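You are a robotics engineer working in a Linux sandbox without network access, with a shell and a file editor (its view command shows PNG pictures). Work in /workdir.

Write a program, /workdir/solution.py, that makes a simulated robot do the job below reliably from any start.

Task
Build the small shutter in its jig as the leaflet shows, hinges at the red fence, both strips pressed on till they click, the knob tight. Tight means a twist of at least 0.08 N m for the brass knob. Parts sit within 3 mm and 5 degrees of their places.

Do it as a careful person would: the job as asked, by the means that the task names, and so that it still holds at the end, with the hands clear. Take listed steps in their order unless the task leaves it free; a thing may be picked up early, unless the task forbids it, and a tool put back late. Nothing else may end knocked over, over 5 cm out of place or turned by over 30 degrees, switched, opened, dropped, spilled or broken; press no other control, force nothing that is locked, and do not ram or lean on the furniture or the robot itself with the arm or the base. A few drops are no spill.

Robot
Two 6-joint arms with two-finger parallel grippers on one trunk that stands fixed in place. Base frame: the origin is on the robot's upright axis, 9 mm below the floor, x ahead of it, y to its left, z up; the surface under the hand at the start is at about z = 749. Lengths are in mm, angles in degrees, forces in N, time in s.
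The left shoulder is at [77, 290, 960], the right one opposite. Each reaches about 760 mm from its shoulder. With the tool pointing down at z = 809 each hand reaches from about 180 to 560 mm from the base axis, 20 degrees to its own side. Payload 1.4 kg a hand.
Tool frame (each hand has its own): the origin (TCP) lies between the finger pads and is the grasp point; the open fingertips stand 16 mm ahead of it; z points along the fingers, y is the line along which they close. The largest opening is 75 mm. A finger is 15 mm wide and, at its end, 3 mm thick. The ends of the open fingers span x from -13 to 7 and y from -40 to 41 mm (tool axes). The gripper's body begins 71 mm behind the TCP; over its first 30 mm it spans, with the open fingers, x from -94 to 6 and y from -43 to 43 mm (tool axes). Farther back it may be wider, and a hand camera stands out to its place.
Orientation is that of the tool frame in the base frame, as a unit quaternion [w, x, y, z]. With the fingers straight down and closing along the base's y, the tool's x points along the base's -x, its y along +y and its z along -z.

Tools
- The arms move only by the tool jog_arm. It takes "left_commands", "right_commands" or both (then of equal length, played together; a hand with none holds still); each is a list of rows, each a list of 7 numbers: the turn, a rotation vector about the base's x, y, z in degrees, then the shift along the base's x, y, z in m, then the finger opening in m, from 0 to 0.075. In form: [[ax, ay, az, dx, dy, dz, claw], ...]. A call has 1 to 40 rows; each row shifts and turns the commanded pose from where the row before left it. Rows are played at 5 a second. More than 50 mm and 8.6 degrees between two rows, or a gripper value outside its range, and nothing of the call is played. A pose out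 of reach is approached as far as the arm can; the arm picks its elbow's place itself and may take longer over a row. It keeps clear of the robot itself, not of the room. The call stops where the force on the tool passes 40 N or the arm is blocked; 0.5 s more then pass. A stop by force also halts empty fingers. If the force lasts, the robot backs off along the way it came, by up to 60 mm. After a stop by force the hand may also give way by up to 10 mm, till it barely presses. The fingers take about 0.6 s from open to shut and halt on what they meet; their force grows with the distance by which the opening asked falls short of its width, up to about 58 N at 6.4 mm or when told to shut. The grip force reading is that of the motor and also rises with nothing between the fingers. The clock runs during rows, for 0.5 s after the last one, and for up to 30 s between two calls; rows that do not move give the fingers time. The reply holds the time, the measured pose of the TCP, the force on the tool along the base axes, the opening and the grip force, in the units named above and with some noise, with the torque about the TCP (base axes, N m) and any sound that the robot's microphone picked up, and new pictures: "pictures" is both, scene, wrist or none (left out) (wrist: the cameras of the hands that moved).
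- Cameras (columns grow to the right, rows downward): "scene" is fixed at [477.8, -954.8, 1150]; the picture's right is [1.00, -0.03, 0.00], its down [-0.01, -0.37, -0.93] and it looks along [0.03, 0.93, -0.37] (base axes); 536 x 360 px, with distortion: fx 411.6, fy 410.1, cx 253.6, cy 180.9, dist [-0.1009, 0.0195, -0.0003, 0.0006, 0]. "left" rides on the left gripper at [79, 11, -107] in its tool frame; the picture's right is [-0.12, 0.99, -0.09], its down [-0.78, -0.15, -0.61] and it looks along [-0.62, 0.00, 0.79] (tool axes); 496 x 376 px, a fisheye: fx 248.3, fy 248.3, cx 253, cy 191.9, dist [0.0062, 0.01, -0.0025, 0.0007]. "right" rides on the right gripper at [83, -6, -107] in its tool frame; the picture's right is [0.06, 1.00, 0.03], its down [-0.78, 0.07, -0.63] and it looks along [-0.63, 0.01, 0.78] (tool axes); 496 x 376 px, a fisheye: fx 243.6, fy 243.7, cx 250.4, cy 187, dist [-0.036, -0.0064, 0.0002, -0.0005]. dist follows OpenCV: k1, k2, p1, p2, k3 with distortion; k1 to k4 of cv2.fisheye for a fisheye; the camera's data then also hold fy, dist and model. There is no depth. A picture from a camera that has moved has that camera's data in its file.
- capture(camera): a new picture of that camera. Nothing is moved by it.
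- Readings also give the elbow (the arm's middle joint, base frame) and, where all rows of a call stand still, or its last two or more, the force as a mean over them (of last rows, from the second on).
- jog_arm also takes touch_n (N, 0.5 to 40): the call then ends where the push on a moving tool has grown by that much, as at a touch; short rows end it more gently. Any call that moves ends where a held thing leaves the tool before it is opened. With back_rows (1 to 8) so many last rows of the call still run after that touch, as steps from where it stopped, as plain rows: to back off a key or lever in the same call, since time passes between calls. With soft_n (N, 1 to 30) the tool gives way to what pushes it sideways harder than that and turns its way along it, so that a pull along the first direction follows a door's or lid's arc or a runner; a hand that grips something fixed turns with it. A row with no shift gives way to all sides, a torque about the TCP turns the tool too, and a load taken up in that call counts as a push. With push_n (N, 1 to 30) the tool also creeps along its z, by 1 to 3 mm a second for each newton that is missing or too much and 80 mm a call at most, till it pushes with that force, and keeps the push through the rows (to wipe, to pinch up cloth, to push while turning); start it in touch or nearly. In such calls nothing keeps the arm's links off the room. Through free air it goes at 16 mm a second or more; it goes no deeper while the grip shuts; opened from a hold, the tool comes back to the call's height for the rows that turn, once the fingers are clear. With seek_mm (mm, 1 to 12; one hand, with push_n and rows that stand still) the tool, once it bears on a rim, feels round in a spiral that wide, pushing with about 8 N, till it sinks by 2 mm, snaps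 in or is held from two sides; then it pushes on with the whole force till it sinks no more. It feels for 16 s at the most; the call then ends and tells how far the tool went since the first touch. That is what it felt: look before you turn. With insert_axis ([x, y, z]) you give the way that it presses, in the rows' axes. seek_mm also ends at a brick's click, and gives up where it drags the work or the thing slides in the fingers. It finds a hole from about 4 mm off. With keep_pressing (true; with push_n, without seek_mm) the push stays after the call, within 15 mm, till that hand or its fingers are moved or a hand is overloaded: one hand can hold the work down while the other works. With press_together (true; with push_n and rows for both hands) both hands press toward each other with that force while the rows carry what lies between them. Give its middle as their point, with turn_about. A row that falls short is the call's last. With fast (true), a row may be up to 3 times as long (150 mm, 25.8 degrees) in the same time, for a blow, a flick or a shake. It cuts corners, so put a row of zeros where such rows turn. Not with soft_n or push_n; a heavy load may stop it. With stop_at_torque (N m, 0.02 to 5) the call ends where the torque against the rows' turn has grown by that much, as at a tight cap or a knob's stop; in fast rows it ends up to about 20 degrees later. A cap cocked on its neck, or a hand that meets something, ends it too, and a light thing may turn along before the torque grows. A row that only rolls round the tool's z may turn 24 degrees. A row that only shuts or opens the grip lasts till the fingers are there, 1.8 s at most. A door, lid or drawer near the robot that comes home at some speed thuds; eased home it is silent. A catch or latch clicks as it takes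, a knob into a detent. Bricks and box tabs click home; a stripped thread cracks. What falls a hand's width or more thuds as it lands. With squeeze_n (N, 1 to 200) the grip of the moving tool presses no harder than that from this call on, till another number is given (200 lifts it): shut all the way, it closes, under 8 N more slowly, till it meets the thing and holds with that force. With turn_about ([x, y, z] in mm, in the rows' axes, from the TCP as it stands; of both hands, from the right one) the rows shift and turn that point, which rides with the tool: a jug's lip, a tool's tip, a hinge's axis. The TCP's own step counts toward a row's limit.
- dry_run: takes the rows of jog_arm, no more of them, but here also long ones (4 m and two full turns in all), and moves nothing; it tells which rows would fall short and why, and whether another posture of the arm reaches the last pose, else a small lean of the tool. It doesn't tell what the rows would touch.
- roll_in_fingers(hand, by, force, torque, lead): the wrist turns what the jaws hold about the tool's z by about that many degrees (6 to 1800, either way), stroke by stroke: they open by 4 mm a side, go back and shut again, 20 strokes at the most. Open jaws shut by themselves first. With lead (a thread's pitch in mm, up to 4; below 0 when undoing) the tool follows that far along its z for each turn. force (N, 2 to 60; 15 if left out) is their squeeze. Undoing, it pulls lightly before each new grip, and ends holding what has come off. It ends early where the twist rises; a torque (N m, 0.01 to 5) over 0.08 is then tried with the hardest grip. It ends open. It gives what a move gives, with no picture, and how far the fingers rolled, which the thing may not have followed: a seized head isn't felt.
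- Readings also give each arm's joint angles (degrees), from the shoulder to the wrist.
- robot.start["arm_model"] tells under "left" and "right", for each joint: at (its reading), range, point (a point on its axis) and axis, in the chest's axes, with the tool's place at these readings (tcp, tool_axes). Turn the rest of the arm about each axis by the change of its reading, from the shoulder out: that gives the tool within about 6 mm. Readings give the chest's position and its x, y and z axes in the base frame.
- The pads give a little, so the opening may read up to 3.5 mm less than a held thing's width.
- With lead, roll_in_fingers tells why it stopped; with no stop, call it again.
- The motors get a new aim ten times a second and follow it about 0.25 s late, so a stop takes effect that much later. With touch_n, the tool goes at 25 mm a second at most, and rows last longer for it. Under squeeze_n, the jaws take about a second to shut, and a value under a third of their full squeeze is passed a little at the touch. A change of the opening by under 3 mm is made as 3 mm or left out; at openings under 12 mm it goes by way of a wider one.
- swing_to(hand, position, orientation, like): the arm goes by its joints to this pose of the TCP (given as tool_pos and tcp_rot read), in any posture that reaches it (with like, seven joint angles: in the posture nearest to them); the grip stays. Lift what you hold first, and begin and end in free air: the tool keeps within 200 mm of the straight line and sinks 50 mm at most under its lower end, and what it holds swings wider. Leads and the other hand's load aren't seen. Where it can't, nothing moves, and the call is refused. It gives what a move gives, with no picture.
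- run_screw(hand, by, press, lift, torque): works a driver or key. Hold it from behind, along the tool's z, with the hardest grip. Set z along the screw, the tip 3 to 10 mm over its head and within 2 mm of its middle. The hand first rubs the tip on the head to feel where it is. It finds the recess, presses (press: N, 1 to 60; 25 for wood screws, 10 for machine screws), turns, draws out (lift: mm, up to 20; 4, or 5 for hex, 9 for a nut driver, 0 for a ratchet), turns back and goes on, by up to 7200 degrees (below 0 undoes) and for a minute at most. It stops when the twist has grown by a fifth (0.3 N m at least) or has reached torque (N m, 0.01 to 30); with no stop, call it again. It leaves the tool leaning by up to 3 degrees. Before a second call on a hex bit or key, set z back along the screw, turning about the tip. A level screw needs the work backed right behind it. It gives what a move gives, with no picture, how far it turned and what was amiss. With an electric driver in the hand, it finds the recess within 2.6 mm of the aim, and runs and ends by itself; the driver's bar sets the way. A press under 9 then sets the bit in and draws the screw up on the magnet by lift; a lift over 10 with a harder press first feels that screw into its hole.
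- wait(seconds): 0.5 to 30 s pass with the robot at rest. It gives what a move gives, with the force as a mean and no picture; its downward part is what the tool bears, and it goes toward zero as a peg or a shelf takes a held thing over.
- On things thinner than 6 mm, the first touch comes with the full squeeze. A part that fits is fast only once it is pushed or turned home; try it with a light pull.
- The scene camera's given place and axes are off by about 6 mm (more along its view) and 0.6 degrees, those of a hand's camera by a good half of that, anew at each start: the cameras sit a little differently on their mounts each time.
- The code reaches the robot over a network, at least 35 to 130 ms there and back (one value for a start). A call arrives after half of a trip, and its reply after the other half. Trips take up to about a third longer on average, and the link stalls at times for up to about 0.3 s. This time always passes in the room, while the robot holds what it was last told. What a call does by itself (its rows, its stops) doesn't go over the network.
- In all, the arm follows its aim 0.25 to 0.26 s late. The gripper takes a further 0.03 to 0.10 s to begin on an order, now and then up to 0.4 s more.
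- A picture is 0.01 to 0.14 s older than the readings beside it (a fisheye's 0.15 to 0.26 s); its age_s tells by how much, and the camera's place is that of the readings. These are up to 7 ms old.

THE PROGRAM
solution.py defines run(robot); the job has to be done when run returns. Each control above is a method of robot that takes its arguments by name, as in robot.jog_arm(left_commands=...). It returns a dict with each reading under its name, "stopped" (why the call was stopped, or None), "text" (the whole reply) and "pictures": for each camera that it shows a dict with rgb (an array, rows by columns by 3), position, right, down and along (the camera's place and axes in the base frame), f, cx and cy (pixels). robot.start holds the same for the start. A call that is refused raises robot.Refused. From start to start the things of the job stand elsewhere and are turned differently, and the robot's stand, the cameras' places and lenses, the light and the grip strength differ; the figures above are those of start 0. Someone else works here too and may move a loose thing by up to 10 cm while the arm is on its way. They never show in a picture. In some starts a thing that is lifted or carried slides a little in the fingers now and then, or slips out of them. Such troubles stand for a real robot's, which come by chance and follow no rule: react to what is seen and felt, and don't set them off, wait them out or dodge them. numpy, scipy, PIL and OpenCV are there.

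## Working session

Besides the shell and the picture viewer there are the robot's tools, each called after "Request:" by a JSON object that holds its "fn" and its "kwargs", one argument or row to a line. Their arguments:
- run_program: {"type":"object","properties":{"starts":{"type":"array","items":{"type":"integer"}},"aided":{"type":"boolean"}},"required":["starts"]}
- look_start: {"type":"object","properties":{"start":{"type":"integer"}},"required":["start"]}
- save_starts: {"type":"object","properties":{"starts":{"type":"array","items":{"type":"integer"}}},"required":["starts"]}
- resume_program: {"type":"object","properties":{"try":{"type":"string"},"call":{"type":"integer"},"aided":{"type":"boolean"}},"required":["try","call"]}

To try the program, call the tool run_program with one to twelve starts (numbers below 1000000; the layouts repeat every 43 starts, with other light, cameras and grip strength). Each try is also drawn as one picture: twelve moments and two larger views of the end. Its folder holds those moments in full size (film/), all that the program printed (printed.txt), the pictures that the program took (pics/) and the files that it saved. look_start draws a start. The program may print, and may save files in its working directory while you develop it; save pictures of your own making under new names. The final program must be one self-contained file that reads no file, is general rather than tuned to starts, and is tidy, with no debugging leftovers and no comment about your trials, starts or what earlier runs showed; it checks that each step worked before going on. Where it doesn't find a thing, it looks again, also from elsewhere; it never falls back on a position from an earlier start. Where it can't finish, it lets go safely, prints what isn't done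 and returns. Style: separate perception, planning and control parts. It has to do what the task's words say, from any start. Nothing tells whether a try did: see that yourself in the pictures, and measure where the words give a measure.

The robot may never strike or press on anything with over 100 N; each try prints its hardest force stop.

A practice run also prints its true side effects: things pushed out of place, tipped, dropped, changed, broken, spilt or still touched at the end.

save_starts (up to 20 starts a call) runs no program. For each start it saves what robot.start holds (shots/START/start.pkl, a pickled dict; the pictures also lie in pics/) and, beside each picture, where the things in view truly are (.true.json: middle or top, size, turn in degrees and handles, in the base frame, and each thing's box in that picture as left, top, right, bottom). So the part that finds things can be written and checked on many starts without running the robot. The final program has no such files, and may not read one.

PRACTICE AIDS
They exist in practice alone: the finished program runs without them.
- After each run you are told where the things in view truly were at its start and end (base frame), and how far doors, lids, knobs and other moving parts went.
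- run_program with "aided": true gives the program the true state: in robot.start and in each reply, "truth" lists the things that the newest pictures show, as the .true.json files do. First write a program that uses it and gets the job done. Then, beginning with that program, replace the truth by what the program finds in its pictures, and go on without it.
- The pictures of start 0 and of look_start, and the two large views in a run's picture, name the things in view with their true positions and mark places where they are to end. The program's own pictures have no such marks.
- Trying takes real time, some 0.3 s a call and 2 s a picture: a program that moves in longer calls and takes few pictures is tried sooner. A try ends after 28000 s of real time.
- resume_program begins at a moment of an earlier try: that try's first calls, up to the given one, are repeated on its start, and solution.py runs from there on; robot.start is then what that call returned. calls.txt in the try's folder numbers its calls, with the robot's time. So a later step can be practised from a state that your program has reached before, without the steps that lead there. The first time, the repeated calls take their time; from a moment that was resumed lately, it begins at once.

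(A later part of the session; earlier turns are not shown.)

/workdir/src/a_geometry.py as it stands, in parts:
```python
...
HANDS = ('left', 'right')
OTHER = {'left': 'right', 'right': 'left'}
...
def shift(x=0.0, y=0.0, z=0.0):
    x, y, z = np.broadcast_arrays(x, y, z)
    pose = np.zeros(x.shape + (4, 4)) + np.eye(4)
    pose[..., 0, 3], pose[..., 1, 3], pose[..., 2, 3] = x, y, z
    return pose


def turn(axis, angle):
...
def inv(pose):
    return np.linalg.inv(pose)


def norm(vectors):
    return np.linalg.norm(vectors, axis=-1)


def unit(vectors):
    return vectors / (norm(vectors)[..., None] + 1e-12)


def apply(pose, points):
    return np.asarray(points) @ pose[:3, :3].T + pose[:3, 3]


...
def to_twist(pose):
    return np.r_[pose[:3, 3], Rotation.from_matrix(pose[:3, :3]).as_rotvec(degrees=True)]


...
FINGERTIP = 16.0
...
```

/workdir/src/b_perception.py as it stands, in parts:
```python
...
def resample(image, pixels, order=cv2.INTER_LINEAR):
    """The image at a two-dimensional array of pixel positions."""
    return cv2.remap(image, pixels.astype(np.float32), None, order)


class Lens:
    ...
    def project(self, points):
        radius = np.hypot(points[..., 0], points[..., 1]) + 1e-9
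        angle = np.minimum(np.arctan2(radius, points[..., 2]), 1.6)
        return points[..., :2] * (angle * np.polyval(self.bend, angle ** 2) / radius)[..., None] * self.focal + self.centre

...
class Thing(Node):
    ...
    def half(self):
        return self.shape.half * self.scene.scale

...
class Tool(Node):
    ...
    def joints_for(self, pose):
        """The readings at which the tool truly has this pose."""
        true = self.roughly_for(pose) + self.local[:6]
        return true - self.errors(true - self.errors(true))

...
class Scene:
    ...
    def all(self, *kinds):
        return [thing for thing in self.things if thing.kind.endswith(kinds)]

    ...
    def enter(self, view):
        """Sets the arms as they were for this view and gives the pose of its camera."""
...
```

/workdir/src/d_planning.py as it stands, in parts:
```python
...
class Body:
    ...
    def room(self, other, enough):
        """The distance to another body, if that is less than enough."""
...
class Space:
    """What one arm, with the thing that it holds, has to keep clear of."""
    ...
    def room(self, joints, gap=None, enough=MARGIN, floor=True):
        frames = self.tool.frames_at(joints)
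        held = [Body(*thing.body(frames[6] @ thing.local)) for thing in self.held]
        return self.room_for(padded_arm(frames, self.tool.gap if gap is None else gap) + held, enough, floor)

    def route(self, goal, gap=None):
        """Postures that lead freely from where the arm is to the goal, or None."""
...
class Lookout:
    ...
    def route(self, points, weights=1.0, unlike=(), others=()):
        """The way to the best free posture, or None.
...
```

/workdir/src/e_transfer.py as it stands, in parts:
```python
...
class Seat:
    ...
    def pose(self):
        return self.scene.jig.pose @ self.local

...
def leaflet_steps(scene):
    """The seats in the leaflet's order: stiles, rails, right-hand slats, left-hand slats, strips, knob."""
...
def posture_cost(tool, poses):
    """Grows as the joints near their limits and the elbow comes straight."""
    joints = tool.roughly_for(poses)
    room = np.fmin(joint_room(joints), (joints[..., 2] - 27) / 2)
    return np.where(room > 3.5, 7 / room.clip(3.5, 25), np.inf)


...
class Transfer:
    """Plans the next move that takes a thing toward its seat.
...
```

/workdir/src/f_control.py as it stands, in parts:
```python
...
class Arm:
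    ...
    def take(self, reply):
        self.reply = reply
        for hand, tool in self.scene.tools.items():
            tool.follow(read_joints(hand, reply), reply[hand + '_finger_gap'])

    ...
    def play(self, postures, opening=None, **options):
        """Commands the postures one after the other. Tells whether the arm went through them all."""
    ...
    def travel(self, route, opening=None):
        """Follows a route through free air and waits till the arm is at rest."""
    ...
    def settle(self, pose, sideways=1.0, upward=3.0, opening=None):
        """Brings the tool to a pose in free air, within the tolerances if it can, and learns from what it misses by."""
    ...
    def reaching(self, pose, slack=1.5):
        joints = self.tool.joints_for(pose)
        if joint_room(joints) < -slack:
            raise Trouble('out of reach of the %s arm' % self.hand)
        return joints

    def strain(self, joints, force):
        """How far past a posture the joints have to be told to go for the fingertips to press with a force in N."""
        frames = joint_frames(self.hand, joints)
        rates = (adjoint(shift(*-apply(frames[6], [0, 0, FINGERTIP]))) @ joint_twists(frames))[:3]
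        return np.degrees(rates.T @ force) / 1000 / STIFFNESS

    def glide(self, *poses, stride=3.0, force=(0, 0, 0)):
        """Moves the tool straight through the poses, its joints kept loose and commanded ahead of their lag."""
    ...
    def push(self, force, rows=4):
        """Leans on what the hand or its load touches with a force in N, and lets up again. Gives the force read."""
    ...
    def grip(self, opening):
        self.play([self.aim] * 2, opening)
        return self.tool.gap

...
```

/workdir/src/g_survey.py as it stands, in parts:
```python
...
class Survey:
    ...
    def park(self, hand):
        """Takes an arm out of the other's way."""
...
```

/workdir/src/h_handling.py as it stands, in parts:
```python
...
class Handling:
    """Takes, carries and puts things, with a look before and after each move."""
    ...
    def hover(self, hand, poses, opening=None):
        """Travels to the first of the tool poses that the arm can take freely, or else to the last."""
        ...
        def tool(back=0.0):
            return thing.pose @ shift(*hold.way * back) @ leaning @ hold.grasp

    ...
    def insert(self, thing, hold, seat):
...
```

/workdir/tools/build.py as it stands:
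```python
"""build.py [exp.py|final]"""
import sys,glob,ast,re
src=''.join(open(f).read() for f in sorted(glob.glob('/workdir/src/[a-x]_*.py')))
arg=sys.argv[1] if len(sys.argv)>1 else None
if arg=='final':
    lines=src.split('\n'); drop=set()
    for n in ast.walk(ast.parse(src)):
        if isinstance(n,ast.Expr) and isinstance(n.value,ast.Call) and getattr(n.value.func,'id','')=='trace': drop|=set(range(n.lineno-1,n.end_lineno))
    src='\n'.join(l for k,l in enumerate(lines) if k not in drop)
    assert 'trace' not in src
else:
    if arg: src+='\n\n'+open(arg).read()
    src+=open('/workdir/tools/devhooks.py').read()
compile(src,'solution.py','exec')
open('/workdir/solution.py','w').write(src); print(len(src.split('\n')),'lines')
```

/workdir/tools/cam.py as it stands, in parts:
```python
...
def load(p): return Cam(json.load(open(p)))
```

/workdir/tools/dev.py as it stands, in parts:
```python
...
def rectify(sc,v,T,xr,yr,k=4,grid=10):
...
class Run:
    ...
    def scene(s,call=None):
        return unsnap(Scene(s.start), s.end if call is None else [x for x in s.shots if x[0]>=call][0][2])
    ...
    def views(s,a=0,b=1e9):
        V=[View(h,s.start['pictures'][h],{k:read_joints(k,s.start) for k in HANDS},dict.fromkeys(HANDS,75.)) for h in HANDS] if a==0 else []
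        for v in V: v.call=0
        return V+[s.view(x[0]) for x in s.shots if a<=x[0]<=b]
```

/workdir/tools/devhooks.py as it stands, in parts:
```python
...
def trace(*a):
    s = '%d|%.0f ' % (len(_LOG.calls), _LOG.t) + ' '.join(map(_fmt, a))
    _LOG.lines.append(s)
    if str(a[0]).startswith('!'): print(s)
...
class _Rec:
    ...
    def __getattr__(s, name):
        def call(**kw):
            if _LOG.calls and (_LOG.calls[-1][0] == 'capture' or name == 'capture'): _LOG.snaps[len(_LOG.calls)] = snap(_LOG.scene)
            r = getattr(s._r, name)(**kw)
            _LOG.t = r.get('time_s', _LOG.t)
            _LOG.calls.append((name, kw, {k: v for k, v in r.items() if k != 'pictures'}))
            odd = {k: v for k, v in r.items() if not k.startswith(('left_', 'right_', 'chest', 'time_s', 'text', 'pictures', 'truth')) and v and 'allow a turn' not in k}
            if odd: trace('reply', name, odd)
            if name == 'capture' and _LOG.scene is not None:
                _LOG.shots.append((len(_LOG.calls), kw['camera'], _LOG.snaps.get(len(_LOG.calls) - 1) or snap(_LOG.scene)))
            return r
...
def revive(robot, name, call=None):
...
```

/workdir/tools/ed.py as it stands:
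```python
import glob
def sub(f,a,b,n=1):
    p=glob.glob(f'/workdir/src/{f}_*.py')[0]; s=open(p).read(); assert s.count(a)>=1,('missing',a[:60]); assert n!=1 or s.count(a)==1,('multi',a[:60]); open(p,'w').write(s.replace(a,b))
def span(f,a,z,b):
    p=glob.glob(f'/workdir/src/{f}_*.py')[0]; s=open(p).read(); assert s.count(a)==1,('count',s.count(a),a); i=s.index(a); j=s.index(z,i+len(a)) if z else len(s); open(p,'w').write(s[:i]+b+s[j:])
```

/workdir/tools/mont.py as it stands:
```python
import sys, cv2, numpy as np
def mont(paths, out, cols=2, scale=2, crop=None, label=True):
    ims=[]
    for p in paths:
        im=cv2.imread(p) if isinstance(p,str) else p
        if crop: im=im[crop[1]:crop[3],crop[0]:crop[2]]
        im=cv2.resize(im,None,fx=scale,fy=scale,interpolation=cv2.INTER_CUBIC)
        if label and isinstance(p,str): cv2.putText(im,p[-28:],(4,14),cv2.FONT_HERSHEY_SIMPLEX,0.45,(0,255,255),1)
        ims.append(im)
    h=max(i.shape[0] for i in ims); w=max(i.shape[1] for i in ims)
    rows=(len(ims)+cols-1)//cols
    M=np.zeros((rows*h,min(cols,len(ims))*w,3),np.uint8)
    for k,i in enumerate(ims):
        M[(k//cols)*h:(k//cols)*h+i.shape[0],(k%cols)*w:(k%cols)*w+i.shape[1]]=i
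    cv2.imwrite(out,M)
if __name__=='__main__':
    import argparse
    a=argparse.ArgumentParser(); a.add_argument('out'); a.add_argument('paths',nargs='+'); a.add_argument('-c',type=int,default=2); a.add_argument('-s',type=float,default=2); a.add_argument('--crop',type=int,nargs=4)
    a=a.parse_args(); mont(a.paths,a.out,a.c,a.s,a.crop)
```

```bash
cd /workdir && cat exp/e.py; grep -n "reply\|pushed" runs/022_start16/trace.txt | head -60; cat runs/022_start16/printed.txt | head -40; cat tools/tr.py
```

```text
def run(robot):
    scene, arms, survey = revive(robot, '018_start16'); H = Handling(scene, arms, survey); s = scene.scale
    S = leaflet_steps(scene)
    for t, seat in zip(sorted(scene.all('slat'), key=lambda t: -t.local[0, 3]), S[4:]): scene.put(t, scene.jig, seat.local, SEATED)
    for seat in S[12:15]:
        t = scene.all(seat.kind)[0]; H.watch.places = []
        H.take(t, Transfer(scene, t, seat).best().take)
        m = Transfer(scene, t, seat).best()
        H.insert(t, m.put, seat)
        arm = arms[m.put.hand]; survey.park(OTHER[arm.hand])
        if seat.kind == 'knob': break
        for x in (-115, 115):
            def at(z):
                return [seat.pose @ shift(x*s, 0, 3.5 + z) @ turn('z', a) @ turn('y', 180 - b) @ shift(z=-16) for a in range(0, 360, 15) for b in (0, 10, 20, 30)]
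            k = int(np.argmin([posture_cost(arm.tool, p) + posture_cost(arm.tool, q) + 3 * (1 + p[2, 2]) for p, q in zip(at(-10), at(40))]))
            arm.travel(Space(scene, arm.hand).route(arm.reaching(at(40)[k])), 0)
            arm.settle(at(8)[k], 2); arm.glide(at(0)[k])
            for f in (6, 12, 20, 30):
                F = arm.push(np.array([0, 0, -f]))
                trace('!press', x, f, F, to_twist(inv(at(0)[k]) @ arm.tool.pose)[:3])
            arm.glide(at(40)[k], stride=8)
            v = robot.capture(camera=arm.hand); trace('!truth', [(t['name'][:3], t['centre'], t.get('tilt')) for t in v['truth'] if 'hole' in t['name']])
43:35|933 pushed [ 0  0 -6] [0.7 1.9 4.7] [ 0.01  0.45 -0.61  1.32  0.02 -0.01]
45:37|937 pushed [  0   0 -12] [-1.  -1.1  9.9] [ 0.05  0.63 -0.19  1.2   0.39  0.  ]
47:39|941 pushed [  0   0 -20] [-1.9 -1.4 17.9] [0.2  0.89 0.02 0.53 0.3  0.1 ]
49:41|946 pushed [  0   0 -30] [-0.4  1.5 25.5] [0.62 1.67 0.56 0.43 1.09 0.1 ]
54:49|964 pushed [ 0  0 -6] [1.  0.7 5.2] [-0.1   0.27  0.29 -0.2  -0.2   0.  ]
56:51|968 pushed [  0   0 -12] [-1.  -0.7  9.8] [ 0.04  0.34  0.32 -0.2  -0.32  0.2 ]
58:53|972 pushed [  0   0 -20] [-1.8 -0.7 16.8] [ 0.22  0.68  0.2  -0.14 -0.11  0.19]
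60:55|977 pushed [  0   0 -30] [ 0.2 -0.5 25.9] [ 0.07  0.82  0.56 -0.05 -0.23  0.31]
96:86|1031 pushed [ 0  0 -6] [-0.5 -2.1  5.3] [-0.    0.26  0.24  0.47  0.1  -0.1 ]
98:88|1034 pushed [  0   0 -12] [-0.3  0.5 10.5] [0.14 0.42 0.12 0.11 0.02 0.09]
100:90|1039 pushed [  0   0 -20] [ 0.   0.5 17.5] [0.32 0.53 0.47 0.66 0.79 0.1 ]
102:92|1044 pushed [  0   0 -30] [ 0.1  2.2 26. ] [0.48 1.21 0.23 0.82 0.61 0.1 ]
106:99|1060 pushed [ 0  0 -6] [-0.4 -0.1  5.4] [-0.02  0.4  -0.15  0.26  0.71  0.11]
108:101|1063 pushed [  0   0 -12] [-0.9  0.4  9.3] [ 0.    0.42  0.08 -0.15  0.4   0.19]
110:103|1067 pushed [  0   0 -20] [ 0.4  0.8 16.2] [ 0.08  0.54  0.26 -0.26  0.51  0.11]
112:105|1072 pushed [  0   0 -30] [ 0.2  1.2 24.7] [ 0.12  0.8   0.37 -0.14  0.59  0.09]
25|914 !in two-hole strip right 2.50 [-0.3 -0.8  0.9 -0.3 -0.2  0.6]
30|920 !sits two-hole strip [177. 149.  55.  44.] [ 0.1  0.5 -0.   0.1  0.6  0.3]
36|934 !press -115 6 [0.7 1.9 4.7] [-0.36  0.31 -3.46]
38|938 !press -115 12 [-1.  -1.1  9.9] [ 2.19 -0.62 -4.67]
40|942 !press -115 20 [-1.9 -1.4 17.9] [ 2.96 -0.42 -4.08]
42|948 !press -115 30 [-0.4  1.5 25.5] [ 3.23  1.12 -2.67]
44|950 !truth [('two', [441.0, 78.0, 780.0], 0), ('thr', [514.0, -296.0, 755.0], 0)]
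50|965 !press 115 6 [1.  0.7 5.2] [1.04 0.74 0.98]
52|969 !press 115 12 [-1.  -0.7  9.8] [0.52 1.17 1.03]
54|973 !press 115 20 [-1.8 -0.7 16.8] [0.56 1.13 2.58]
56|979 !press 115 30 [ 0.2 -0.5 25.9] [-0.46  1.46  2.22]
58|982 !truth [('two', [441.0, 78.0, 780.0], 0), ('thr', [514.0, -296.0, 755.0], 0)]
76|1013 !in three-hole strip right 0.00 [ 0.1 -0.4  1.4  0.1 -0.4  1.7]
81|1018 !sits three-hole strip [156. 137.  68.  46.] [-0.1 -0.4  0.2 -0.1 -0.4  0.2]
87|1032 !press -115 6 [-0.5 -2.1  5.3] [ 0.89 -0.68 -1.93]
89|1036 !press -115 12 [-0.3  0.5 10.5] [ 0.77  0.27 -2.89]
91|1040 !press -115 20 [ 0.   0.5 17.5] [ 4.28 -0.4  -2.25]
93|1046 !press -115 30 [ 0.1  2.2 26. ] [ 5.01  0.77 -1.64]
95|1048 !truth [('two', [441.0, 78.0, 780.0], 0), ('thr', [288.0, 41.0, 780.0], 0)]
100|1060 !press 115 6 [-0.4 -0.1  5.4] [ 0.3  -1.52  0.51]
102|1064 !press 115 12 [-0.9  0.4  9.3] [ 0.05 -1.38  0.3 ]
104|1069 !press 115 20 [ 0.4  0.8 16.2] [ 0.15 -2.04  0.99]
106|1074 !press 115 30 [ 0.2  1.2 24.7] [ 0.17 -2.2   1.67]
108|1077 !truth [('two', [441.0, 78.0, 780.0], 0), ('thr', [288.0, 41.0, 780.0], 0)]
129|1118 !in knob left 0 [ 0.6 -0.6  1.2  0.6 -0.6  1.2]
134|1123 !sits knob [ 0.  0. 49. 40.] [ 0.1 -0.1  0.   0.1 -0.1  0. ]
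calls 135 pics 36 cpu 7
"""tr.py run name [a b]: truth of a thing over the calls"""
import sys,pickle,glob
d=pickle.load(open(sorted(glob.glob(f'/workdir/runs/*{sys.argv[1]}'))[-1]+'/log.pkl','rb')); last=None
a,b=(int(sys.argv[3]),int(sys.argv[4])) if len(sys.argv)>3 else (0,1e9)
for i,c in enumerate(d['calls'],1):
    x=[(t['centre'],t.get('yaw'),t.get('tilt')) for t in c[2].get('truth',[]) if sys.argv[2] in t['name']]
    if x and x!=last and a<=i<=b: print(i,[y for y in x if not last or y not in last])
    last=x or last
```

```bash
cd /workdir && python3 tools/tr.py 022_start16 strip | tail -40; python3 - <<'E'
import pickle
d=pickle.load(open('/workdir/runs/022_start16/log.pkl','rb'))
keys=set()
for i,c in enumerate(d['calls']):
    keys|=set(c[2])
    if 'click' in c[2].get('text','').lower() or 'sound' in c[2].get('text','').lower(): print(i,[l for l in c[2]['text'].split('\n') if 'click' in l or 'sound' in l])
print(keys)
E
```

```text
35 [([441.0, 78.0, 780.0], -76.0, 1)]
36 [([441.0, 78.0, 780.0], -77.0, 0)]
37 [([441.0, 78.0, 780.0], -76.0, 1)]
38 [([441.0, 78.0, 780.0], -76.0, 0)]
39 [([441.0, 77.0, 780.0], -76.0, 1)]
40 [([441.0, 78.0, 780.0], -76.0, 0)]
41 [([441.0, 77.0, 780.0], -76.0, 1)]
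42 [([441.0, 78.0, 780.0], -77.0, 1)]
43 [([441.0, 78.0, 780.0], -77.0, 0)]
49 [([440.0, 78.0, 780.0], -77.0, 1)]
50 [([441.0, 78.0, 780.0], -77.0, 0)]
51 [([441.0, 78.0, 780.0], -77.0, 1)]
52 [([441.0, 78.0, 780.0], -77.0, 0)]
53 [([441.0, 78.0, 780.0], -77.0, 1)]
55 [([440.0, 78.0, 780.0], -77.0, 1)]
56 [([440.0, 77.0, 780.0], -77.0, 1)]
57 [([441.0, 78.0, 780.0], -77.0, 0)]
59 [([525.0, -329.0, 745.0], -68.0, 0)]
66 [([515.0, -296.0, 782.0], -154.0, 0)]
67 [([292.0, 40.0, 831.0], -78.0, 0)]
71 [([288.0, 42.0, 802.0], -76.0, 1)]
74 [([288.0, 42.0, 781.0], -77.0, 1)]
77 [([288.0, 42.0, 780.0], -77.0, 0)]
86 [([288.0, 41.0, 780.0], -76.0, 1)]
87 [([288.0, 42.0, 780.0], -77.0, 0)]
88 [([288.0, 41.0, 780.0], -76.0, 1)]
89 [([288.0, 41.0, 780.0], -77.0, 0)]
90 [([288.0, 41.0, 780.0], -76.0, 1)]
94 [([288.0, 41.0, 780.0], -76.0, 0)]
99 [([288.0, 41.0, 780.0], -76.0, 1)]
100 [([288.0, 41.0, 780.0], -76.0, 0)]
101 [([288.0, 41.0, 780.0], -76.0, 1)]
102 [([288.0, 41.0, 780.0], -76.0, 0)]
103 [([288.0, 41.0, 780.0], -76.0, 1)]
104 [([288.0, 41.0, 780.0], -76.0, 0)]
105 [([288.0, 41.0, 780.0], -76.0, 1)]
106 [([288.0, 41.0, 780.0], -77.0, 1)]
107 [([288.0, 41.0, 780.0], -77.0, 0)]
119 [([525.0, -329.0, 745.0], -68.0, 0)]
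127 [([288.0, 42.0, 780.0], -77.0, 0)]
{'chest position', 'right_wrist_torque', 'left_joint angles', 'left_elbow', 'right_tcp_rot', 'right_finger_gap', 'left_gripper_force', 'left_tcp_rot', 'stopped', 'chest axes', 'right_gripper_force', "left joints allow a turn about the tool's z of", 'truth', 'right_joint angles', "right joints allow a turn about the tool's z of", 'right_elbow', 'text', 'left_finger_gap', 'right_contact_force', 'left_mean force', 'time_s', 'right_tool_pos', 'left_tool_pos', 'taken', 'left_contact_force', 'right_mean force', 'left_wrist_torque'}
```

```bash
cd /workdir && ls runs runs/022_start16; python3 - <<'E'
import pickle,glob
keys={}
for f in sorted(glob.glob('/workdir/runs/*/log.pkl')):
    d=pickle.load(open(f,'rb'))
    if not isinstance(d,dict): continue
    for i,c in enumerate(d['calls']):
        for k in c[2]: keys.setdefault(k,(f,i,str(c[2][k])[:100]))
for k,v in keys.items(): print(k,v)
d=pickle.load(open('/workdir/runs/022_start16/log.pkl','rb'))
print(d['calls'][40][2]['text'])
E
tail -5 runs/022_start16/calls.txt; grep -il "click\|thud" runs/*/*.txt
```

```text
runs:
004_start0
005_start7
006_start50
006_start7
006_start93
007_start50
008_start0
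009_start0
010_start15
010_start17
010_start18
010_start2
010_start22
010_start29
010_start30
010_start4
011_start1
011_start3
011_start5
012_start16
013_start16
014_start126
014_start40
014_start83
015_start16
016_start16
017_start16
018_start16
019_start16
020_start16
021_start16
021_start40
022_start16

runs/022_start16:
calls.txt
film
film.png
log.pkl
pics
printed.txt
solution.py
trace.txt
stopped ('/workdir/runs/011_start1/log.pkl', 0, 'None')
text ('/workdir/runs/011_start1/log.pkl', 0, 'time_s: 2.1\nleft_tool_pos: [358.7, 299.3, 985.2]\nleft_tcp_rot: [0.003, -0.002, 1.0, 0.002]\nleft_cont')
time_s ('/workdir/runs/011_start1/log.pkl', 0, '2.1')
left_tool_pos ('/workdir/runs/011_start1/log.pkl', 0, '[358.7, 299.3, 985.2]')
left_tcp_rot ('/workdir/runs/011_start1/log.pkl', 0, '[0.003, -0.002, 1.0, 0.002]')
left_contact_force ('/workdir/runs/011_start1/log.pkl', 0, '[-2.2, -0.2, -1.1]')
left_mean force ('/workdir/runs/011_start1/log.pkl', 0, '[-3.37, -0.27, -1.83]')
left_wrist_torque ('/workdir/runs/011_start1/log.pkl', 0, '[0.02, 0.0, 0.01]')
left_finger_gap ('/workdir/runs/011_start1/log.pkl', 0, '75.1')
left_gripper_force ('/workdir/runs/011_start1/log.pkl', 0, '0.1')
left_joint angles ('/workdir/runs/011_start1/log.pkl', 0, '[0.2, 15.2, 0.0, 86.0, 78.4, 90.3, 0.5]')
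left_elbow ('/workdir/runs/011_start1/log.pkl', 0, '[149.0, 300.0, 1215.0]')
right_tool_pos ('/workdir/runs/011_start1/log.pkl', 0, '[287.2, -423.0, 954.1]')
right_tcp_rot ('/workdir/runs/011_start1/log.pkl', 0, '[-0.002, 0.002, 1.0, -0.005]')
right_contact_force ('/workdir/runs/011_start1/log.pkl', 0, '[0.3, -0.6, 0.7]')
right_mean force ('/workdir/runs/011_start1/log.pkl', 0, '[0.27, 0.21, -0.04]')
right_wrist_torque ('/workdir/runs/011_start1/log.pkl', 0, '[-0.04, -0.01, 0.0]')
right_finger_gap ('/workdir/runs/011_start1/log.pkl', 0, '75.1')
right_gripper_force ('/workdir/runs/011_start1/log.pkl', 0, '0.1')
right_joint angles ('/workdir/runs/011_start1/log.pkl', 0, '[-24.1, 5.9, 0.0, 104.3, 69.7, 90.6, -23.8]')
right_elbow ('/workdir/runs/011_start1/log.pkl', 0, '[103.0, -318.8, 1223.0]')
left joints allow a turn about the tool's z of ('/workdir/runs/011_start1/log.pkl', 0, '[120.0, -120.0]')
chest position ('/workdir/runs/011_start1/log.pkl', 0, '[0.2, 0.1, 960.0]')
chest axes ('/workdir/runs/011_start1/log.pkl', 0, '[[1.0, 0.0, 0.0], [0.0, 1.0, 0.0], [0.0, 0.0, 1.0]]')
taken ('/workdir/runs/011_start1/log.pkl', 1, '')
right joints allow a turn about the tool's z of ('/workdir/runs/011_start1/log.pkl', 2, '[120.0, -120.0]')
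truth ('/workdir/runs/012_start16/log.pkl', 0, "[{'name': 'hinged stile', 'centre': [435.0, -230.0, 755.0], 'size': [299.0, 36.0, 34.0], 'yaw': -164")
fingers rolled ('/workdir/runs/013_start16/log.pkl', 28, '102.0')
strokes ('/workdir/runs/013_start16/log.pkl', 28, '4')
time_s: 946.3
left_tool_pos: [266.9, 471.6, 971.8]
left_tcp_rot: [0.005, -0.342, 0.94, -0.001]
left_contact_force: [-1.1, -1.2, -1.0]
left_wrist_torque: [-0.03, -0.01, 0.02]
left_finger_gap: 74.9
left_gripper_force: 0.0
left_joint angles: [-39.9, 8.4, 0.0, 97.4, 73.8, 89.7, 0.1]
left_elbow: [105.1, 338.0, 1221.1]
right_tool_pos: [399.0, 181.2, 787.8]
right_tcp_rot: [0.226, -0.463, 0.847, 0.133]
right_contact_force: [-0.4, 1.5, 25.5]
right_wrist_torque: [-0.07, -0.1, -0.02]
right_finger_gap: 0.0
right_gripper_force: 42.4
right_joint angles: [54.3, 64.9, 0.0, 51.2, 33.5, 87.5, -2.3]
right_elbow: [211.2, -90.1, 1072.1]
right joints allow a turn about the tool's z of: [120.0, -120.0]
chest position: [-0.3, -0.1, 960.0]
chest axes: [[1.0, 0.0, 0.0003], [0.0, 1.0, 0.0001], [-0.0003, -0.0001, 1.0]]
506 1121.6 s jog_arm
507 1123.2 s jog_arm
508 1123.3 s capture
509 1123.3 s capture
510 1126.3 s jog_arm
```

```bash
cd /workdir && ls view runs/022_start16/film; ls runs/018_start16/pics | head -30; cat start0/pics/000_scene.json | head -40; ls start0/pics
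```

```text
runs/022_start16/film:
00_864s.png
01_911s.png
02_911s.png
03_960s.png
04_960s.png
05_1013s.png
06_1013s.png
07_1067s.png
08_1067s.png
09_1126s.png
10_1126s.png
11_1126s.png

view:
a.png
b.png
o.png
p.png
156_left.json
156_left.png
160_left.json
160_left.png
179_left.json
179_left.png
180_right.json
180_right.png
183_left.json
183_left.png
184_right.json
184_right.png
191_left.json
191_left.png
192_right.json
192_right.png
197_left.json
197_left.png
199_left.json
199_left.png
220_left.json
220_left.png
221_right.json
221_right.png
224_left.json
224_left.png
225_right.json
225_right.png
227_left.json
227_left.png
{"position": [477.8, -954.8, 1150.0], "right": [0.9995, -0.0321, 0.0], "down": [-0.0117, -0.3654, -0.9308], "along": [0.0298, 0.9303, -0.3655], "f": 411.6, "cx": 253.6, "cy": 180.9, "fy": 410.1, "dist": [-0.1009, 0.0195, -0.0003, 0.0006, 0], "model": "radial", "age_s": 0.05}000_left.json
000_left.png
000_right.json
000_right.png
000_scene.json
000_scene.png
```

View /workdir/runs/022_start16/film.png

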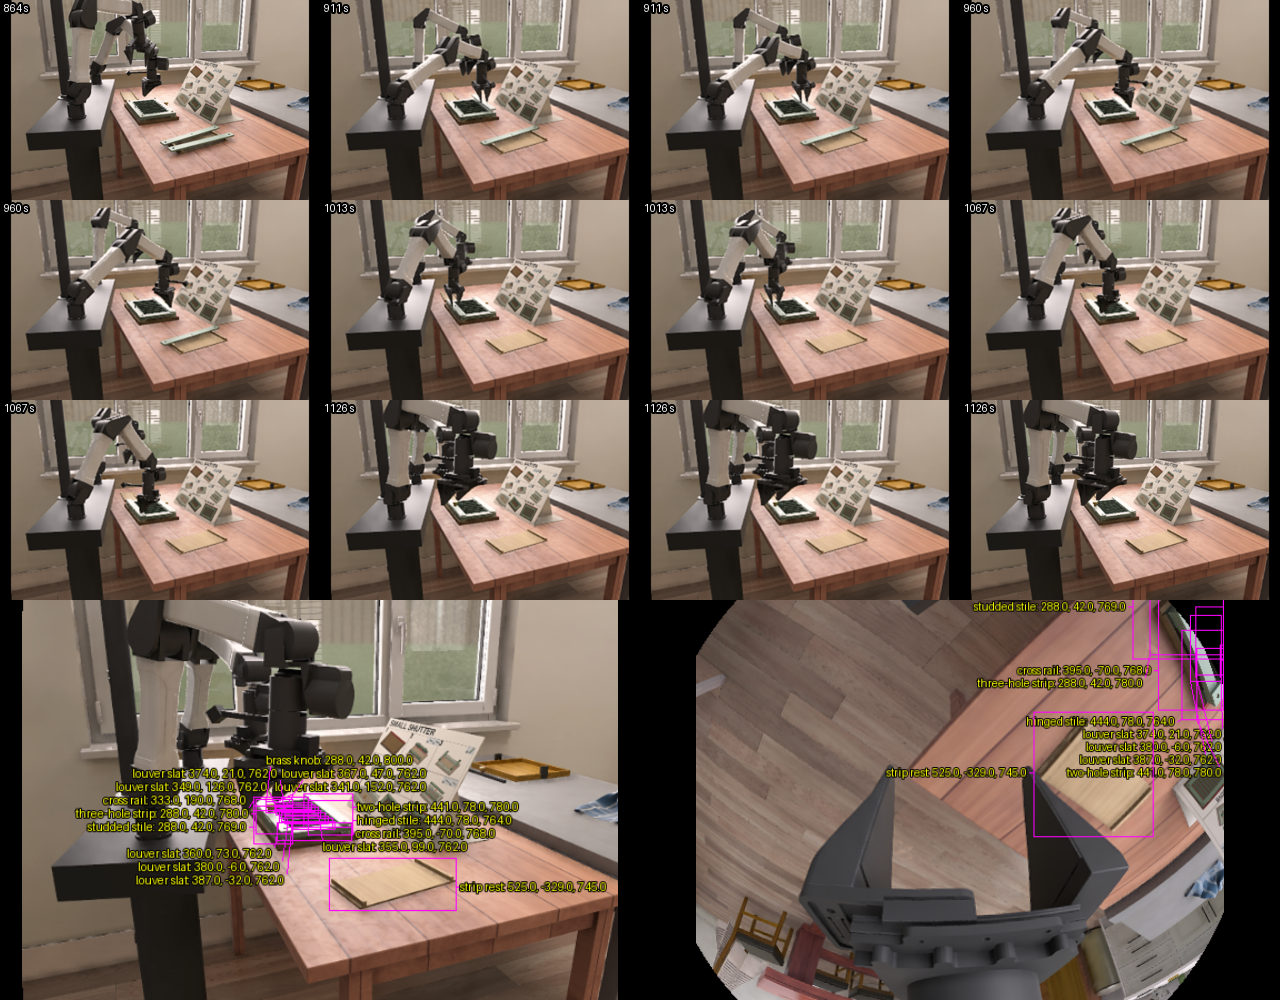

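```bash
cd /workdir && rm -f view/o.png; python3 - <<'E'
exec(open('tools/dev.py').read())
best=[]
for name in ('012_start16','014_start40','014_start83','014_start126','011_start1','011_start3','011_start5'):
    R=Run(name); sc=R.scene(); L=sc.all('leaflet')[0]
    w=L.shape.half[0]
    T=L.pose@turn('x',np.degrees(np.arctan2(1.28,.58)))
    pts=apply(T,[[x,y,0] for x in np.linspace(-w,w,7) for y in np.linspace(10,1.4*w,5)])
    b=None
    for v in R.views(0,60):
        cam=sc.enter(v); loc=apply(inv(cam),pts); cl=resample(v.clear,sc.lenses[v.hand].project(loc[:,None]),cv2.INTER_NEAREST)[:,0]
        sc_=(cl*np.abs(unit(pts-cam[:3,3])@T[:3,2])/norm(loc)**2).sum()
        if b is None or sc_>b[0]: b=(sc_,v)
    best.append((b[0],rectify(sc,b[1],T,(-w,w),(0,1.42*w),k=1.6,grid=1000)))
best.sort(key=lambda x:-x[0])
ims=[cv2.resize(b[1],(720,510)) for b in best[:4]]
cv2.imwrite('view/o.png',np.vstack([np.hstack(ims[:2]),np.hstack(ims[2:])]))
E
```

```text
(no output)
```

View /workdir/view/o.png

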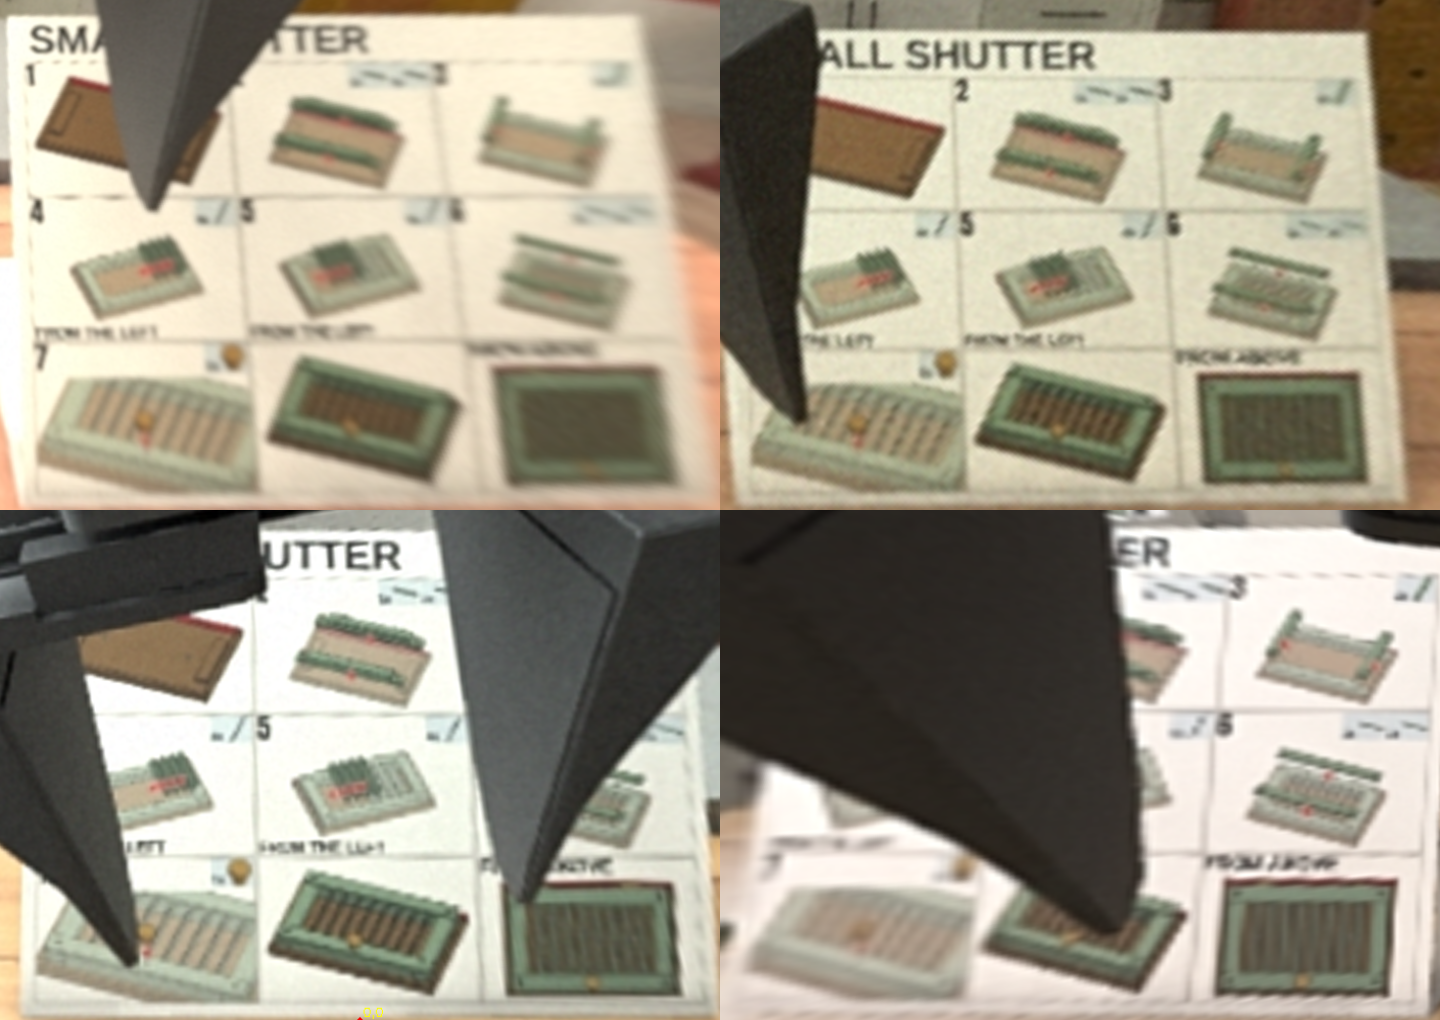

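```bash
cd /workdir && cat > exp/g.py <<'E'
def run(robot):
    scene, arms, survey = revive(robot, '022_start16'); H = Handling(scene, arms, survey); s = scene.scale
    S = leaflet_steps(scene)
    def truth(arm):
        v = robot.capture(camera='scene'); trace('!truth', [(t['name'][:5], t['centre'][2], t.get('tilt')) for t in v['truth'] if 'hole' in t['name'] or 'stile' in t['name']])
    seat = S[12]; arm = arms['left']; survey.park('right')
    def at(x, z):
        return [seat.pose @ shift(x*s, 0, 3.5 + z) @ turn('z', a) @ turn('y', 180 - b) @ shift(z=-16) for a in (0, 180) for b in (0, 10, -10)]
    def pull(x):
        k = int(np.argmin([posture_cost(arm.tool, p) + posture_cost(arm.tool, q) + 30 * (1 + p[2, 2]) + (Space(scene, arm.hand).room(arm.tool.joints_for(q), 45, 10) < 3) * 99 for p, q in zip(at(x, -10), at(x, 40))]))
        arm.travel(Space(scene, arm.hand).route(arm.reaching(at(x, 40)[k])), 45)
        arm.settle(at(x, 8)[k], 1.5); arm.settle(at(x, -4.5)[k], 1.5, 0.8); arm.grip(0); truth(arm)
        arm.glide(at(x, 6)[k]); trace('!pull', arm.tool.gap, arm.reply['left_contact_force'], to_twist(inv(at(x, 0)[k]) @ arm.tool.pose)[:3]); truth(arm)
        arm.glide(at(x, -5)[k]); arm.grip(45); arm.glide(at(x, 30)[k]); truth(arm)
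        return k
    k = pull(0)
    arm.grip(0); arm.settle(at(0, 8)[k], 2); arm.glide(at(0, 0)[k])
    for f in (6, 12, 20, 30, 38):
        F = arm.push(np.array([0, 0, -f]))
        trace('!press', f, F, to_twist(inv(at(0, 0)[k]) @ arm.tool.pose)[:3])
    arm.glide(at(0, 30)[k], stride=8)
    pull(0)
E
sed -i "s/if odd: trace('reply'/if odd: trace('!reply'/" tools/devhooks.py; python3 tools/build.py exp/g.py
```

```text
2160 lines
```

Request:
{"fn": "resume_program", "kwargs": {
  "try": "022_start16",
  "call": 510,
  "aided": true
}}

```text
start 16: the program ran to its end; ended at 1205 s after 40 calls; force stops 0; side effects: none; picture: runs/023_start16/film.png
truly, at the start (base frame, mm): hinged stile middle [435.0, -230.0, 755.0], turned -164.0 degrees; studded stile middle [393.0, -153.0, 760.0], turned -160.0 degrees; cross rail middle [395.0, 381.0, 745.0], turned 19.0 degrees; cross rail middle [556.0, 395.0, 745.0], turned -54.0 degrees; louver slat middle [238.0, 495.0, 757.0], turned -81.0 degrees; louver slat middle [243.0, 466.0, 757.0], turned -81.0 degrees; louver slat middle [247.0, 438.0, 757.0], turned -81.0 degrees; louver slat middle [252.0, 409.0, 757.0], turned -81.0 degrees; louver slat middle [256.0, 381.0, 757.0], turned -81.0 degrees; louver slat middle [261.0, 352.0, 757.0], turned -81.0 degrees; louver slat middle [266.0, 323.0, 757.0], turned -81.0 degrees; louver slat middle [270.0, 295.0, 757.0], turned -81.0 degrees; two-hole strip middle [542.0, -365.0, 755.0], turned -160.0 degrees; three-hole strip middle [514.0, -296.0, 755.0], turned -154.0 degrees; brass knob middle [472.0, 175.0, 750.0], turned 121.0 degrees; slat rack middle [254.0, 395.0, 746.0], turned -81.0 degrees
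truly, at the end (base frame, mm): hinged stile middle [443.0, 79.0, 764.0], turned -77.0 degrees; studded stile middle [288.0, 42.0, 769.0], turned -77.0 degrees; cross rail middle [333.0, 190.0, 768.0], turned 104.0 degrees; cross rail middle [395.0, -70.0, 768.0], turned -77.0 degrees; louver slat middle [341.0, 152.0, 762.0], turned -77.0 degrees; louver slat middle [348.0, 126.0, 762.0], turned -77.0 degrees; louver slat middle [355.0, 100.0, 762.0], turned -77.0 degrees; louver slat middle [360.0, 73.0, 762.0], turned -77.0 degrees; louver slat middle [367.0, 47.0, 762.0], turned -77.0 degrees; louver slat middle [374.0, 21.0, 762.0], turned -77.0 degrees; louver slat middle [380.0, -6.0, 762.0], turned -77.0 degrees; louver slat middle [386.0, -32.0, 762.0], turned -77.0 degrees; two-hole strip middle [440.0, 78.0, 779.0], turned -77.0 degrees; three-hole strip middle [288.0, 42.0, 780.0], turned -77.0 degrees; brass knob middle [288.0, 42.0, 800.0], turned 58.0 degrees; shutter leaflet middle [677.0, 51.0, 870.0], turned -73.0 degrees
8|1144 !truth [('hinge', 764.0, 0), ('studd', 769.0, 0), ('two-h', 780.0, 0), ('three', 780.0, 0)]
9|1147 !pull 28.80 [-1.5, 1.0, -0.2] [ 1.44 -0.94 -3.78]
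10|1147 !truth [('hinge', 764.0, 0), ('studd', 769.0, 0), ('two-h', 789.0, 0), ('three', 780.0, 0)]
14|1154 !truth [('hinge', 764.0, 0), ('studd', 769.0, 0), ('two-h', 780.0, 0), ('three', 780.0, 0)]
19|1163 !press 6 [ 1.8 -1.2  5.5] [-0.18  0.26 -0.78]
21|1167 !press 12 [ 2.5 -1.5 11.2] [-0.48  0.45 -0.85]
22|1170 !reply jog_arm {'heard': 'snap'}
23|1171 !press 20 [ 0.  -0.2 18.1] [-0.86  0.23  0.17]
25|1177 !press 30 [-1.   0.5 27.3] [-0.92 -0.4   0.18]
27|1183 !press 38 [-1.9  0.6 33.7] [-0.92 -0.29  0.38]
34|1196 !truth [('hinge', 764.0, 0), ('studd', 769.0, 0), ('two-h', 779.0, 0), ('three', 780.0, 0)]
35|1198 !pull 28.40 [0.6, 0.5, -2.1] [ 0.34 -0.95  2.89]
36|1198 !truth [('hinge', 765.0, 0), ('studd', 769.0, 0), ('two-h', 780.0, 0), ('three', 780.0, 0)]
40|1205 !truth [('hinge', 764.0, 0), ('studd', 769.0, 0), ('two-h', 779.0, 0), ('three', 780.0, 0)]
calls 40 pics 6 cpu 0
```

```bash
cd /workdir
cat > exp/g.py <<'E'
def run(robot):
    scene, arms, survey = revive(robot, '022_start16', 108); H = Handling(scene, arms, survey); s = scene.scale
    S = leaflet_steps(scene)
    def truth(arm):
        return [(t['centre'], t.get('yaw'), t.get('tilt')) for t in arm.reply['truth'] if 'knob' in t['name']]
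    seat = S[13]; arm = arms['left']; survey.park('right')
    def at(x, z):
        return [seat.pose @ shift(x*s, 0, 3.5 + z) @ turn('z', a) @ turn('y', 180 - b) @ shift(z=-16) for a in range(0, 360, 30) for b in (0, 10, -10)]
    k = int(np.argmin([posture_cost(arm.tool, p) + posture_cost(arm.tool, q) + 30 * (1 + p[2, 2]) + (Space(scene, arm.hand).room(arm.tool.joints_for(q), 45, 10) < 3) * 99 for p, q in zip(at(0, -10), at(0, 40))]))
    arm.travel(Space(scene, arm.hand).route(arm.reaching(at(0, 40)[k])), 15)
    arm.settle(at(0, 22)[k], 2); arm.glide(at(0, 0)[k])
    for f in (6, 9, 12, 15, 18, 21, 25, 30):
        F = arm.push(np.array([0, 0, -f]))
        trace('!press', f, F, to_twist(inv(at(0, 0)[k]) @ arm.tool.pose)[:3], arm.tool.gap)
    arm.glide(at(0, 30)[k], stride=8)
    seat = S[14]; t = scene.all('knob')[0]
    H.take(t, Transfer(scene, t, seat).best().take)
    H.insert(t, Transfer(scene, t, seat).best().put, seat)
    runs = []
    angles = np.arange(0, -720, -7.5)
    grasps = turn('z', angles) @ shift(z=t.half[2] - 5) @ turn('y', 180) @ shift(z=7 - FINGERTIP)
    for hand in HANDS:
        space = Space(scene, hand, [t], alone=True); run = []
        for g, c in zip(grasps, posture_cost(space.tool, t.pose @ grasps)):
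            run = run + [g] if np.isfinite(c) and space.room(space.tool.joints_for(t.pose @ g), 45, 8) >= 8 else []
            runs.append((len(run), hand, run))
    n, hand, run = max(runs, key=lambda r: r[0]); arm = arms[hand]; survey.park(OTHER[hand])
    trace('!stroke', n, hand)
    H.hover(hand, [shift(z=40) @ t.pose @ run[0]], 45)
    for stroke in range(10):
        if stroke: arm.play([arm.reaching(t.pose @ g) for g in run[::-1]])
        arm.settle(t.pose @ run[0], 1.5, 1.5)
        arm.play([arm.aim] * 6, 0, squeeze_n=8)
        out = []
        for part in np.array_split(np.array(run[1:]), 5):
            arm.play([(lambda j: j + arm.strain(j, [0, 0, -2]))(arm.reaching(t.pose @ g)) for g in part])
            out.append('%.2f/%.1f' % (arm.reply[hand + '_wrist_torque'][2], arm.aim[5] - arm.tool.joints[5]))
        trace('!turn', ' '.join(out), arm.tool.gap, arm.reply[hand + '_gripper_force'], arm.reply[hand + '_contact_force'], truth(arm), (arm.tool.pose - t.pose @ run[-1])[:3, 3])
        arm.grip(45)
E
python3 tools/build.py exp/g.py
```

```text
2177 lines
```

Request:
{"fn": "resume_program", "kwargs": {
  "try": "022_start16",
  "call": 483,
  "aided": true
}}

```text
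start 16: the program ran to its end; ended at 1414 s after 141 calls; force stops 0; side effects: the hand isn't clear of shutter knob; picture: runs/024_start16/film.png
truly, at the start (base frame, mm): hinged stile middle [435.0, -230.0, 755.0], turned -164.0 degrees; studded stile middle [393.0, -153.0, 760.0], turned -160.0 degrees; cross rail middle [395.0, 381.0, 745.0], turned 19.0 degrees; cross rail middle [556.0, 395.0, 745.0], turned -54.0 degrees; louver slat middle [238.0, 495.0, 757.0], turned -81.0 degrees; louver slat middle [243.0, 466.0, 757.0], turned -81.0 degrees; louver slat middle [247.0, 438.0, 757.0], turned -81.0 degrees; louver slat middle [252.0, 409.0, 757.0], turned -81.0 degrees; louver slat middle [256.0, 381.0, 757.0], turned -81.0 degrees; louver slat middle [261.0, 352.0, 757.0], turned -81.0 degrees; louver slat middle [266.0, 323.0, 757.0], turned -81.0 degrees; louver slat middle [270.0, 295.0, 757.0], turned -81.0 degrees; two-hole strip middle [542.0, -365.0, 755.0], turned -160.0 degrees; three-hole strip middle [514.0, -296.0, 755.0], turned -154.0 degrees; brass knob middle [472.0, 175.0, 750.0], turned 121.0 degrees; slat rack middle [254.0, 395.0, 746.0], turned -81.0 degrees
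truly, at the end (base frame, mm): hinged stile middle [444.0, 78.0, 764.0], turned -77.0 degrees; studded stile middle [288.0, 42.0, 769.0], turned -77.0 degrees; cross rail middle [333.0, 190.0, 768.0], turned 103.0 degrees; cross rail middle [395.0, -70.0, 768.0], turned -77.0 degrees; louver slat middle [342.0, 152.0, 762.0], turned -77.0 degrees; louver slat middle [348.0, 126.0, 762.0], turned -77.0 degrees; louver slat middle [355.0, 100.0, 762.0], turned -77.0 degrees; louver slat middle [360.0, 73.0, 762.0], turned -77.0 degrees; louver slat middle [367.0, 47.0, 762.0], turned -77.0 degrees; louver slat middle [374.0, 21.0, 762.0], turned -77.0 degrees; louver slat middle [380.0, -6.0, 762.0], turned -77.0 degrees; louver slat middle [386.0, -32.0, 762.0], turned -77.0 degrees; two-hole strip middle [441.0, 78.0, 780.0], turned -77.0 degrees; three-hole strip middle [288.0, 42.0, 779.0], turned -77.0 degrees; brass knob middle [288.0, 42.0, 795.0], turned -112.0 degrees; slat rack middle [254.0, 397.0, 746.0], turned -81.0 degrees
7|1098 !press 6 [ 2.4 -2.6  5.5] [ 0.92  0.49 -1.42] 15.10
8|1100 !reply jog_arm {'heard': 'snap'}
9|1102 !press 9 [ 1.5 -2.2  8.5] [ 0.67  0.44 -0.56] 15.10
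11|1105 !press 12 [ 1.4 -2.  11.2] [ 1.05  0.55 -0.37] 15.10
13|1110 !press 15 [-1.8 -1.  12.4] [ 1.46  0.83 -0.66] 15.10
15|1114 !press 18 [-1.3 -1.1 15.1] [ 1.31  0.6  -0.59] 15.10
17|1119 !press 21 [ 0.4  0.3 18.6] [ 1.48  0.5  -0.75] 15.10
19|1124 !press 25 [ 0.1  0.4 21.8] [ 1.57  0.08 -0.47] 15.10
21|1129 !press 30 [ 0.5  0.1 27.4] [ 2.35  0.57 -0.61] 15.10
42|1167 !in knob left 0 [ 0.4 -0.6  0.5  0.4 -0.6  0.5]
47|1172 !sits knob [ 0.  0. 49. 38.] [ 0.  -0.1  0.   0.  -0.1  0. ]
48|1176 !stroke 31 left
57|1202 !turn 0.04/0.4 0.05/0.7 0.02/0.7 0.03/0.4 0.06/0.1 24.80 11.30 [1.4, -2.9, 2.5] [([288.0, 42.0, 799.0], -168.0, 0)] [ 0.18 -0.53 -1.52]
67|1227 !turn 0.05/0.2 0.02/0.4 0.07/0.3 0.04/0.2 0.03/0.6 24.80 10.70 [2.2, -1.2, 1.0] [([288.0, 41.0, 799.0], -33.0, 0)] [-0.44 -1.69 -1.21]
76|1250 !turn 0.03/0.4 0.02/0.2 0.10/0.6 0.02/0.9 0.06/0.8 25.20 11.70 [1.1, -3.4, 2.3] [([288.0, 42.0, 798.0], 103.0, 0)] [ 0.49 -0.94 -0.28]
85|1273 !turn 0.06/0.6 0.04/0.5 0.07/0.4 0.08/0.5 0.05/0.8 25.20 10.20 [1.0, -1.8, 2.9] [([288.0, 42.0, 798.0], -122.0, 0)] [-0.06 -1.01 -0.33]
94|1296 !turn 0.06/0.5 0.07/0.4 0.05/0.7 0.04/0.5 0.05/0.6 25.20 11.60 [1.2, -2.7, 3.0] [([288.0, 42.0, 797.0], 14.0, 0)] [ 0.21 -0.32 -1.26]
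103|1318 !turn 0.08/0.5 0.05/0.4 0.07/0.6 0.04/0.7 0.03/0.8 25.20 11.20 [2.4, -3.6, 1.2] [([288.0, 42.0, 796.0], 149.0, 0)] [-0.34 -1.1  -1.75]
112|1341 !turn 0.07/0.7 0.07/0.6 0.04/0.6 0.04/0.5 0.01/0.8 25.20 10.70 [0.9, -1.6, 1.6] [([288.0, 42.0, 796.0], -76.0, 0)] [-0.19 -0.81 -1.58]
121|1364 !turn 0.04/0.8 0.02/0.5 0.10/0.5 0.05/0.6 0.06/0.9 25.20 11.30 [0.9, -3.6, 1.7] [([288.0, 42.0, 795.0], 59.0, 0)] [-0.53 -1.07 -0.95]
131|1390 !turn 0.06/0.7 0.04/0.7 0.01/0.7 0.06/1.4 0.13/1.0 25.60 6.10 [1.9, -4.2, -0.1] [([288.0, 42.0, 795.0], -112.0, 0)] [ 0.69 -0.42 -2.63]
140|1412 !turn 0.13/1.0 0.14/1.1 0.17/1.2 0.13/1.0 0.14/1.3 25.60 7.10 [0.5, -0.7, -1.1] [([288.0, 42.0, 795.0], -112.0, 0)] [ 0.06 -0.34 -3.63]
calls 141 pics 10 cpu 4
```

```bash
cd /workdir && tail -2 runs/024_start16/calls.txt; cat > exp/g.py <<'E'
def run(robot):
    scene, arms, survey = revive(robot, '024_start16'); H = Handling(scene, arms, survey); s = scene.scale
    def truth(arm):
        return [(t['centre'][2], t.get('yaw')) for t in arm.reply['truth'] if 'knob' in t['name']][0]
    t = scene.all('knob')[0]
    runs = []
    angles = np.arange(0, -720, -7.5)
    grasps = turn('z', angles) @ shift(z=t.half[2] - 9) @ turn('y', 180) @ shift(z=7 - FINGERTIP)
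    for hand in HANDS[:1]:
        space = Space(scene, hand, [t], alone=True); run = []
        for g, c in zip(grasps, posture_cost(space.tool, t.pose @ grasps)):
            run = run + [g] if np.isfinite(c) and space.room(space.tool.joints_for(t.pose @ g), 45, 8) >= 8 else []
            runs.append((len(run), hand, run))
    n, hand, run = max(runs, key=lambda r: r[0]); arm = arms[hand]
    arm.play([arm.reaching(t.pose @ g) for g in run[::-1]])
    for sq in (12, 16, 22, 30, 40, 58):
        arm.settle(t.pose @ run[0], 1.5, 1.5)
        arm.play([arm.aim] * 6, 0, squeeze_n=sq)
        out = []
        for a in range(4, 45, 4):
            arm.play([arm.reaching(t.pose @ turn('z', -a) @ run[0])])
            out.append('%.2f/%.1f/%d' % (arm.reply[hand + '_wrist_torque'][2], arm.aim[5] - arm.tool.joints[5], truth(arm)[1]))
        trace('!turn', sq, ' '.join(out), arm.tool.gap, arm.reply[hand + '_gripper_force'], truth(arm))
        arm.grip(45)
E
python3 tools/build.py exp/g.py
```

```text
623 1412.5 s jog_arm
624 1413.7 s jog_arm
2162 lines
```

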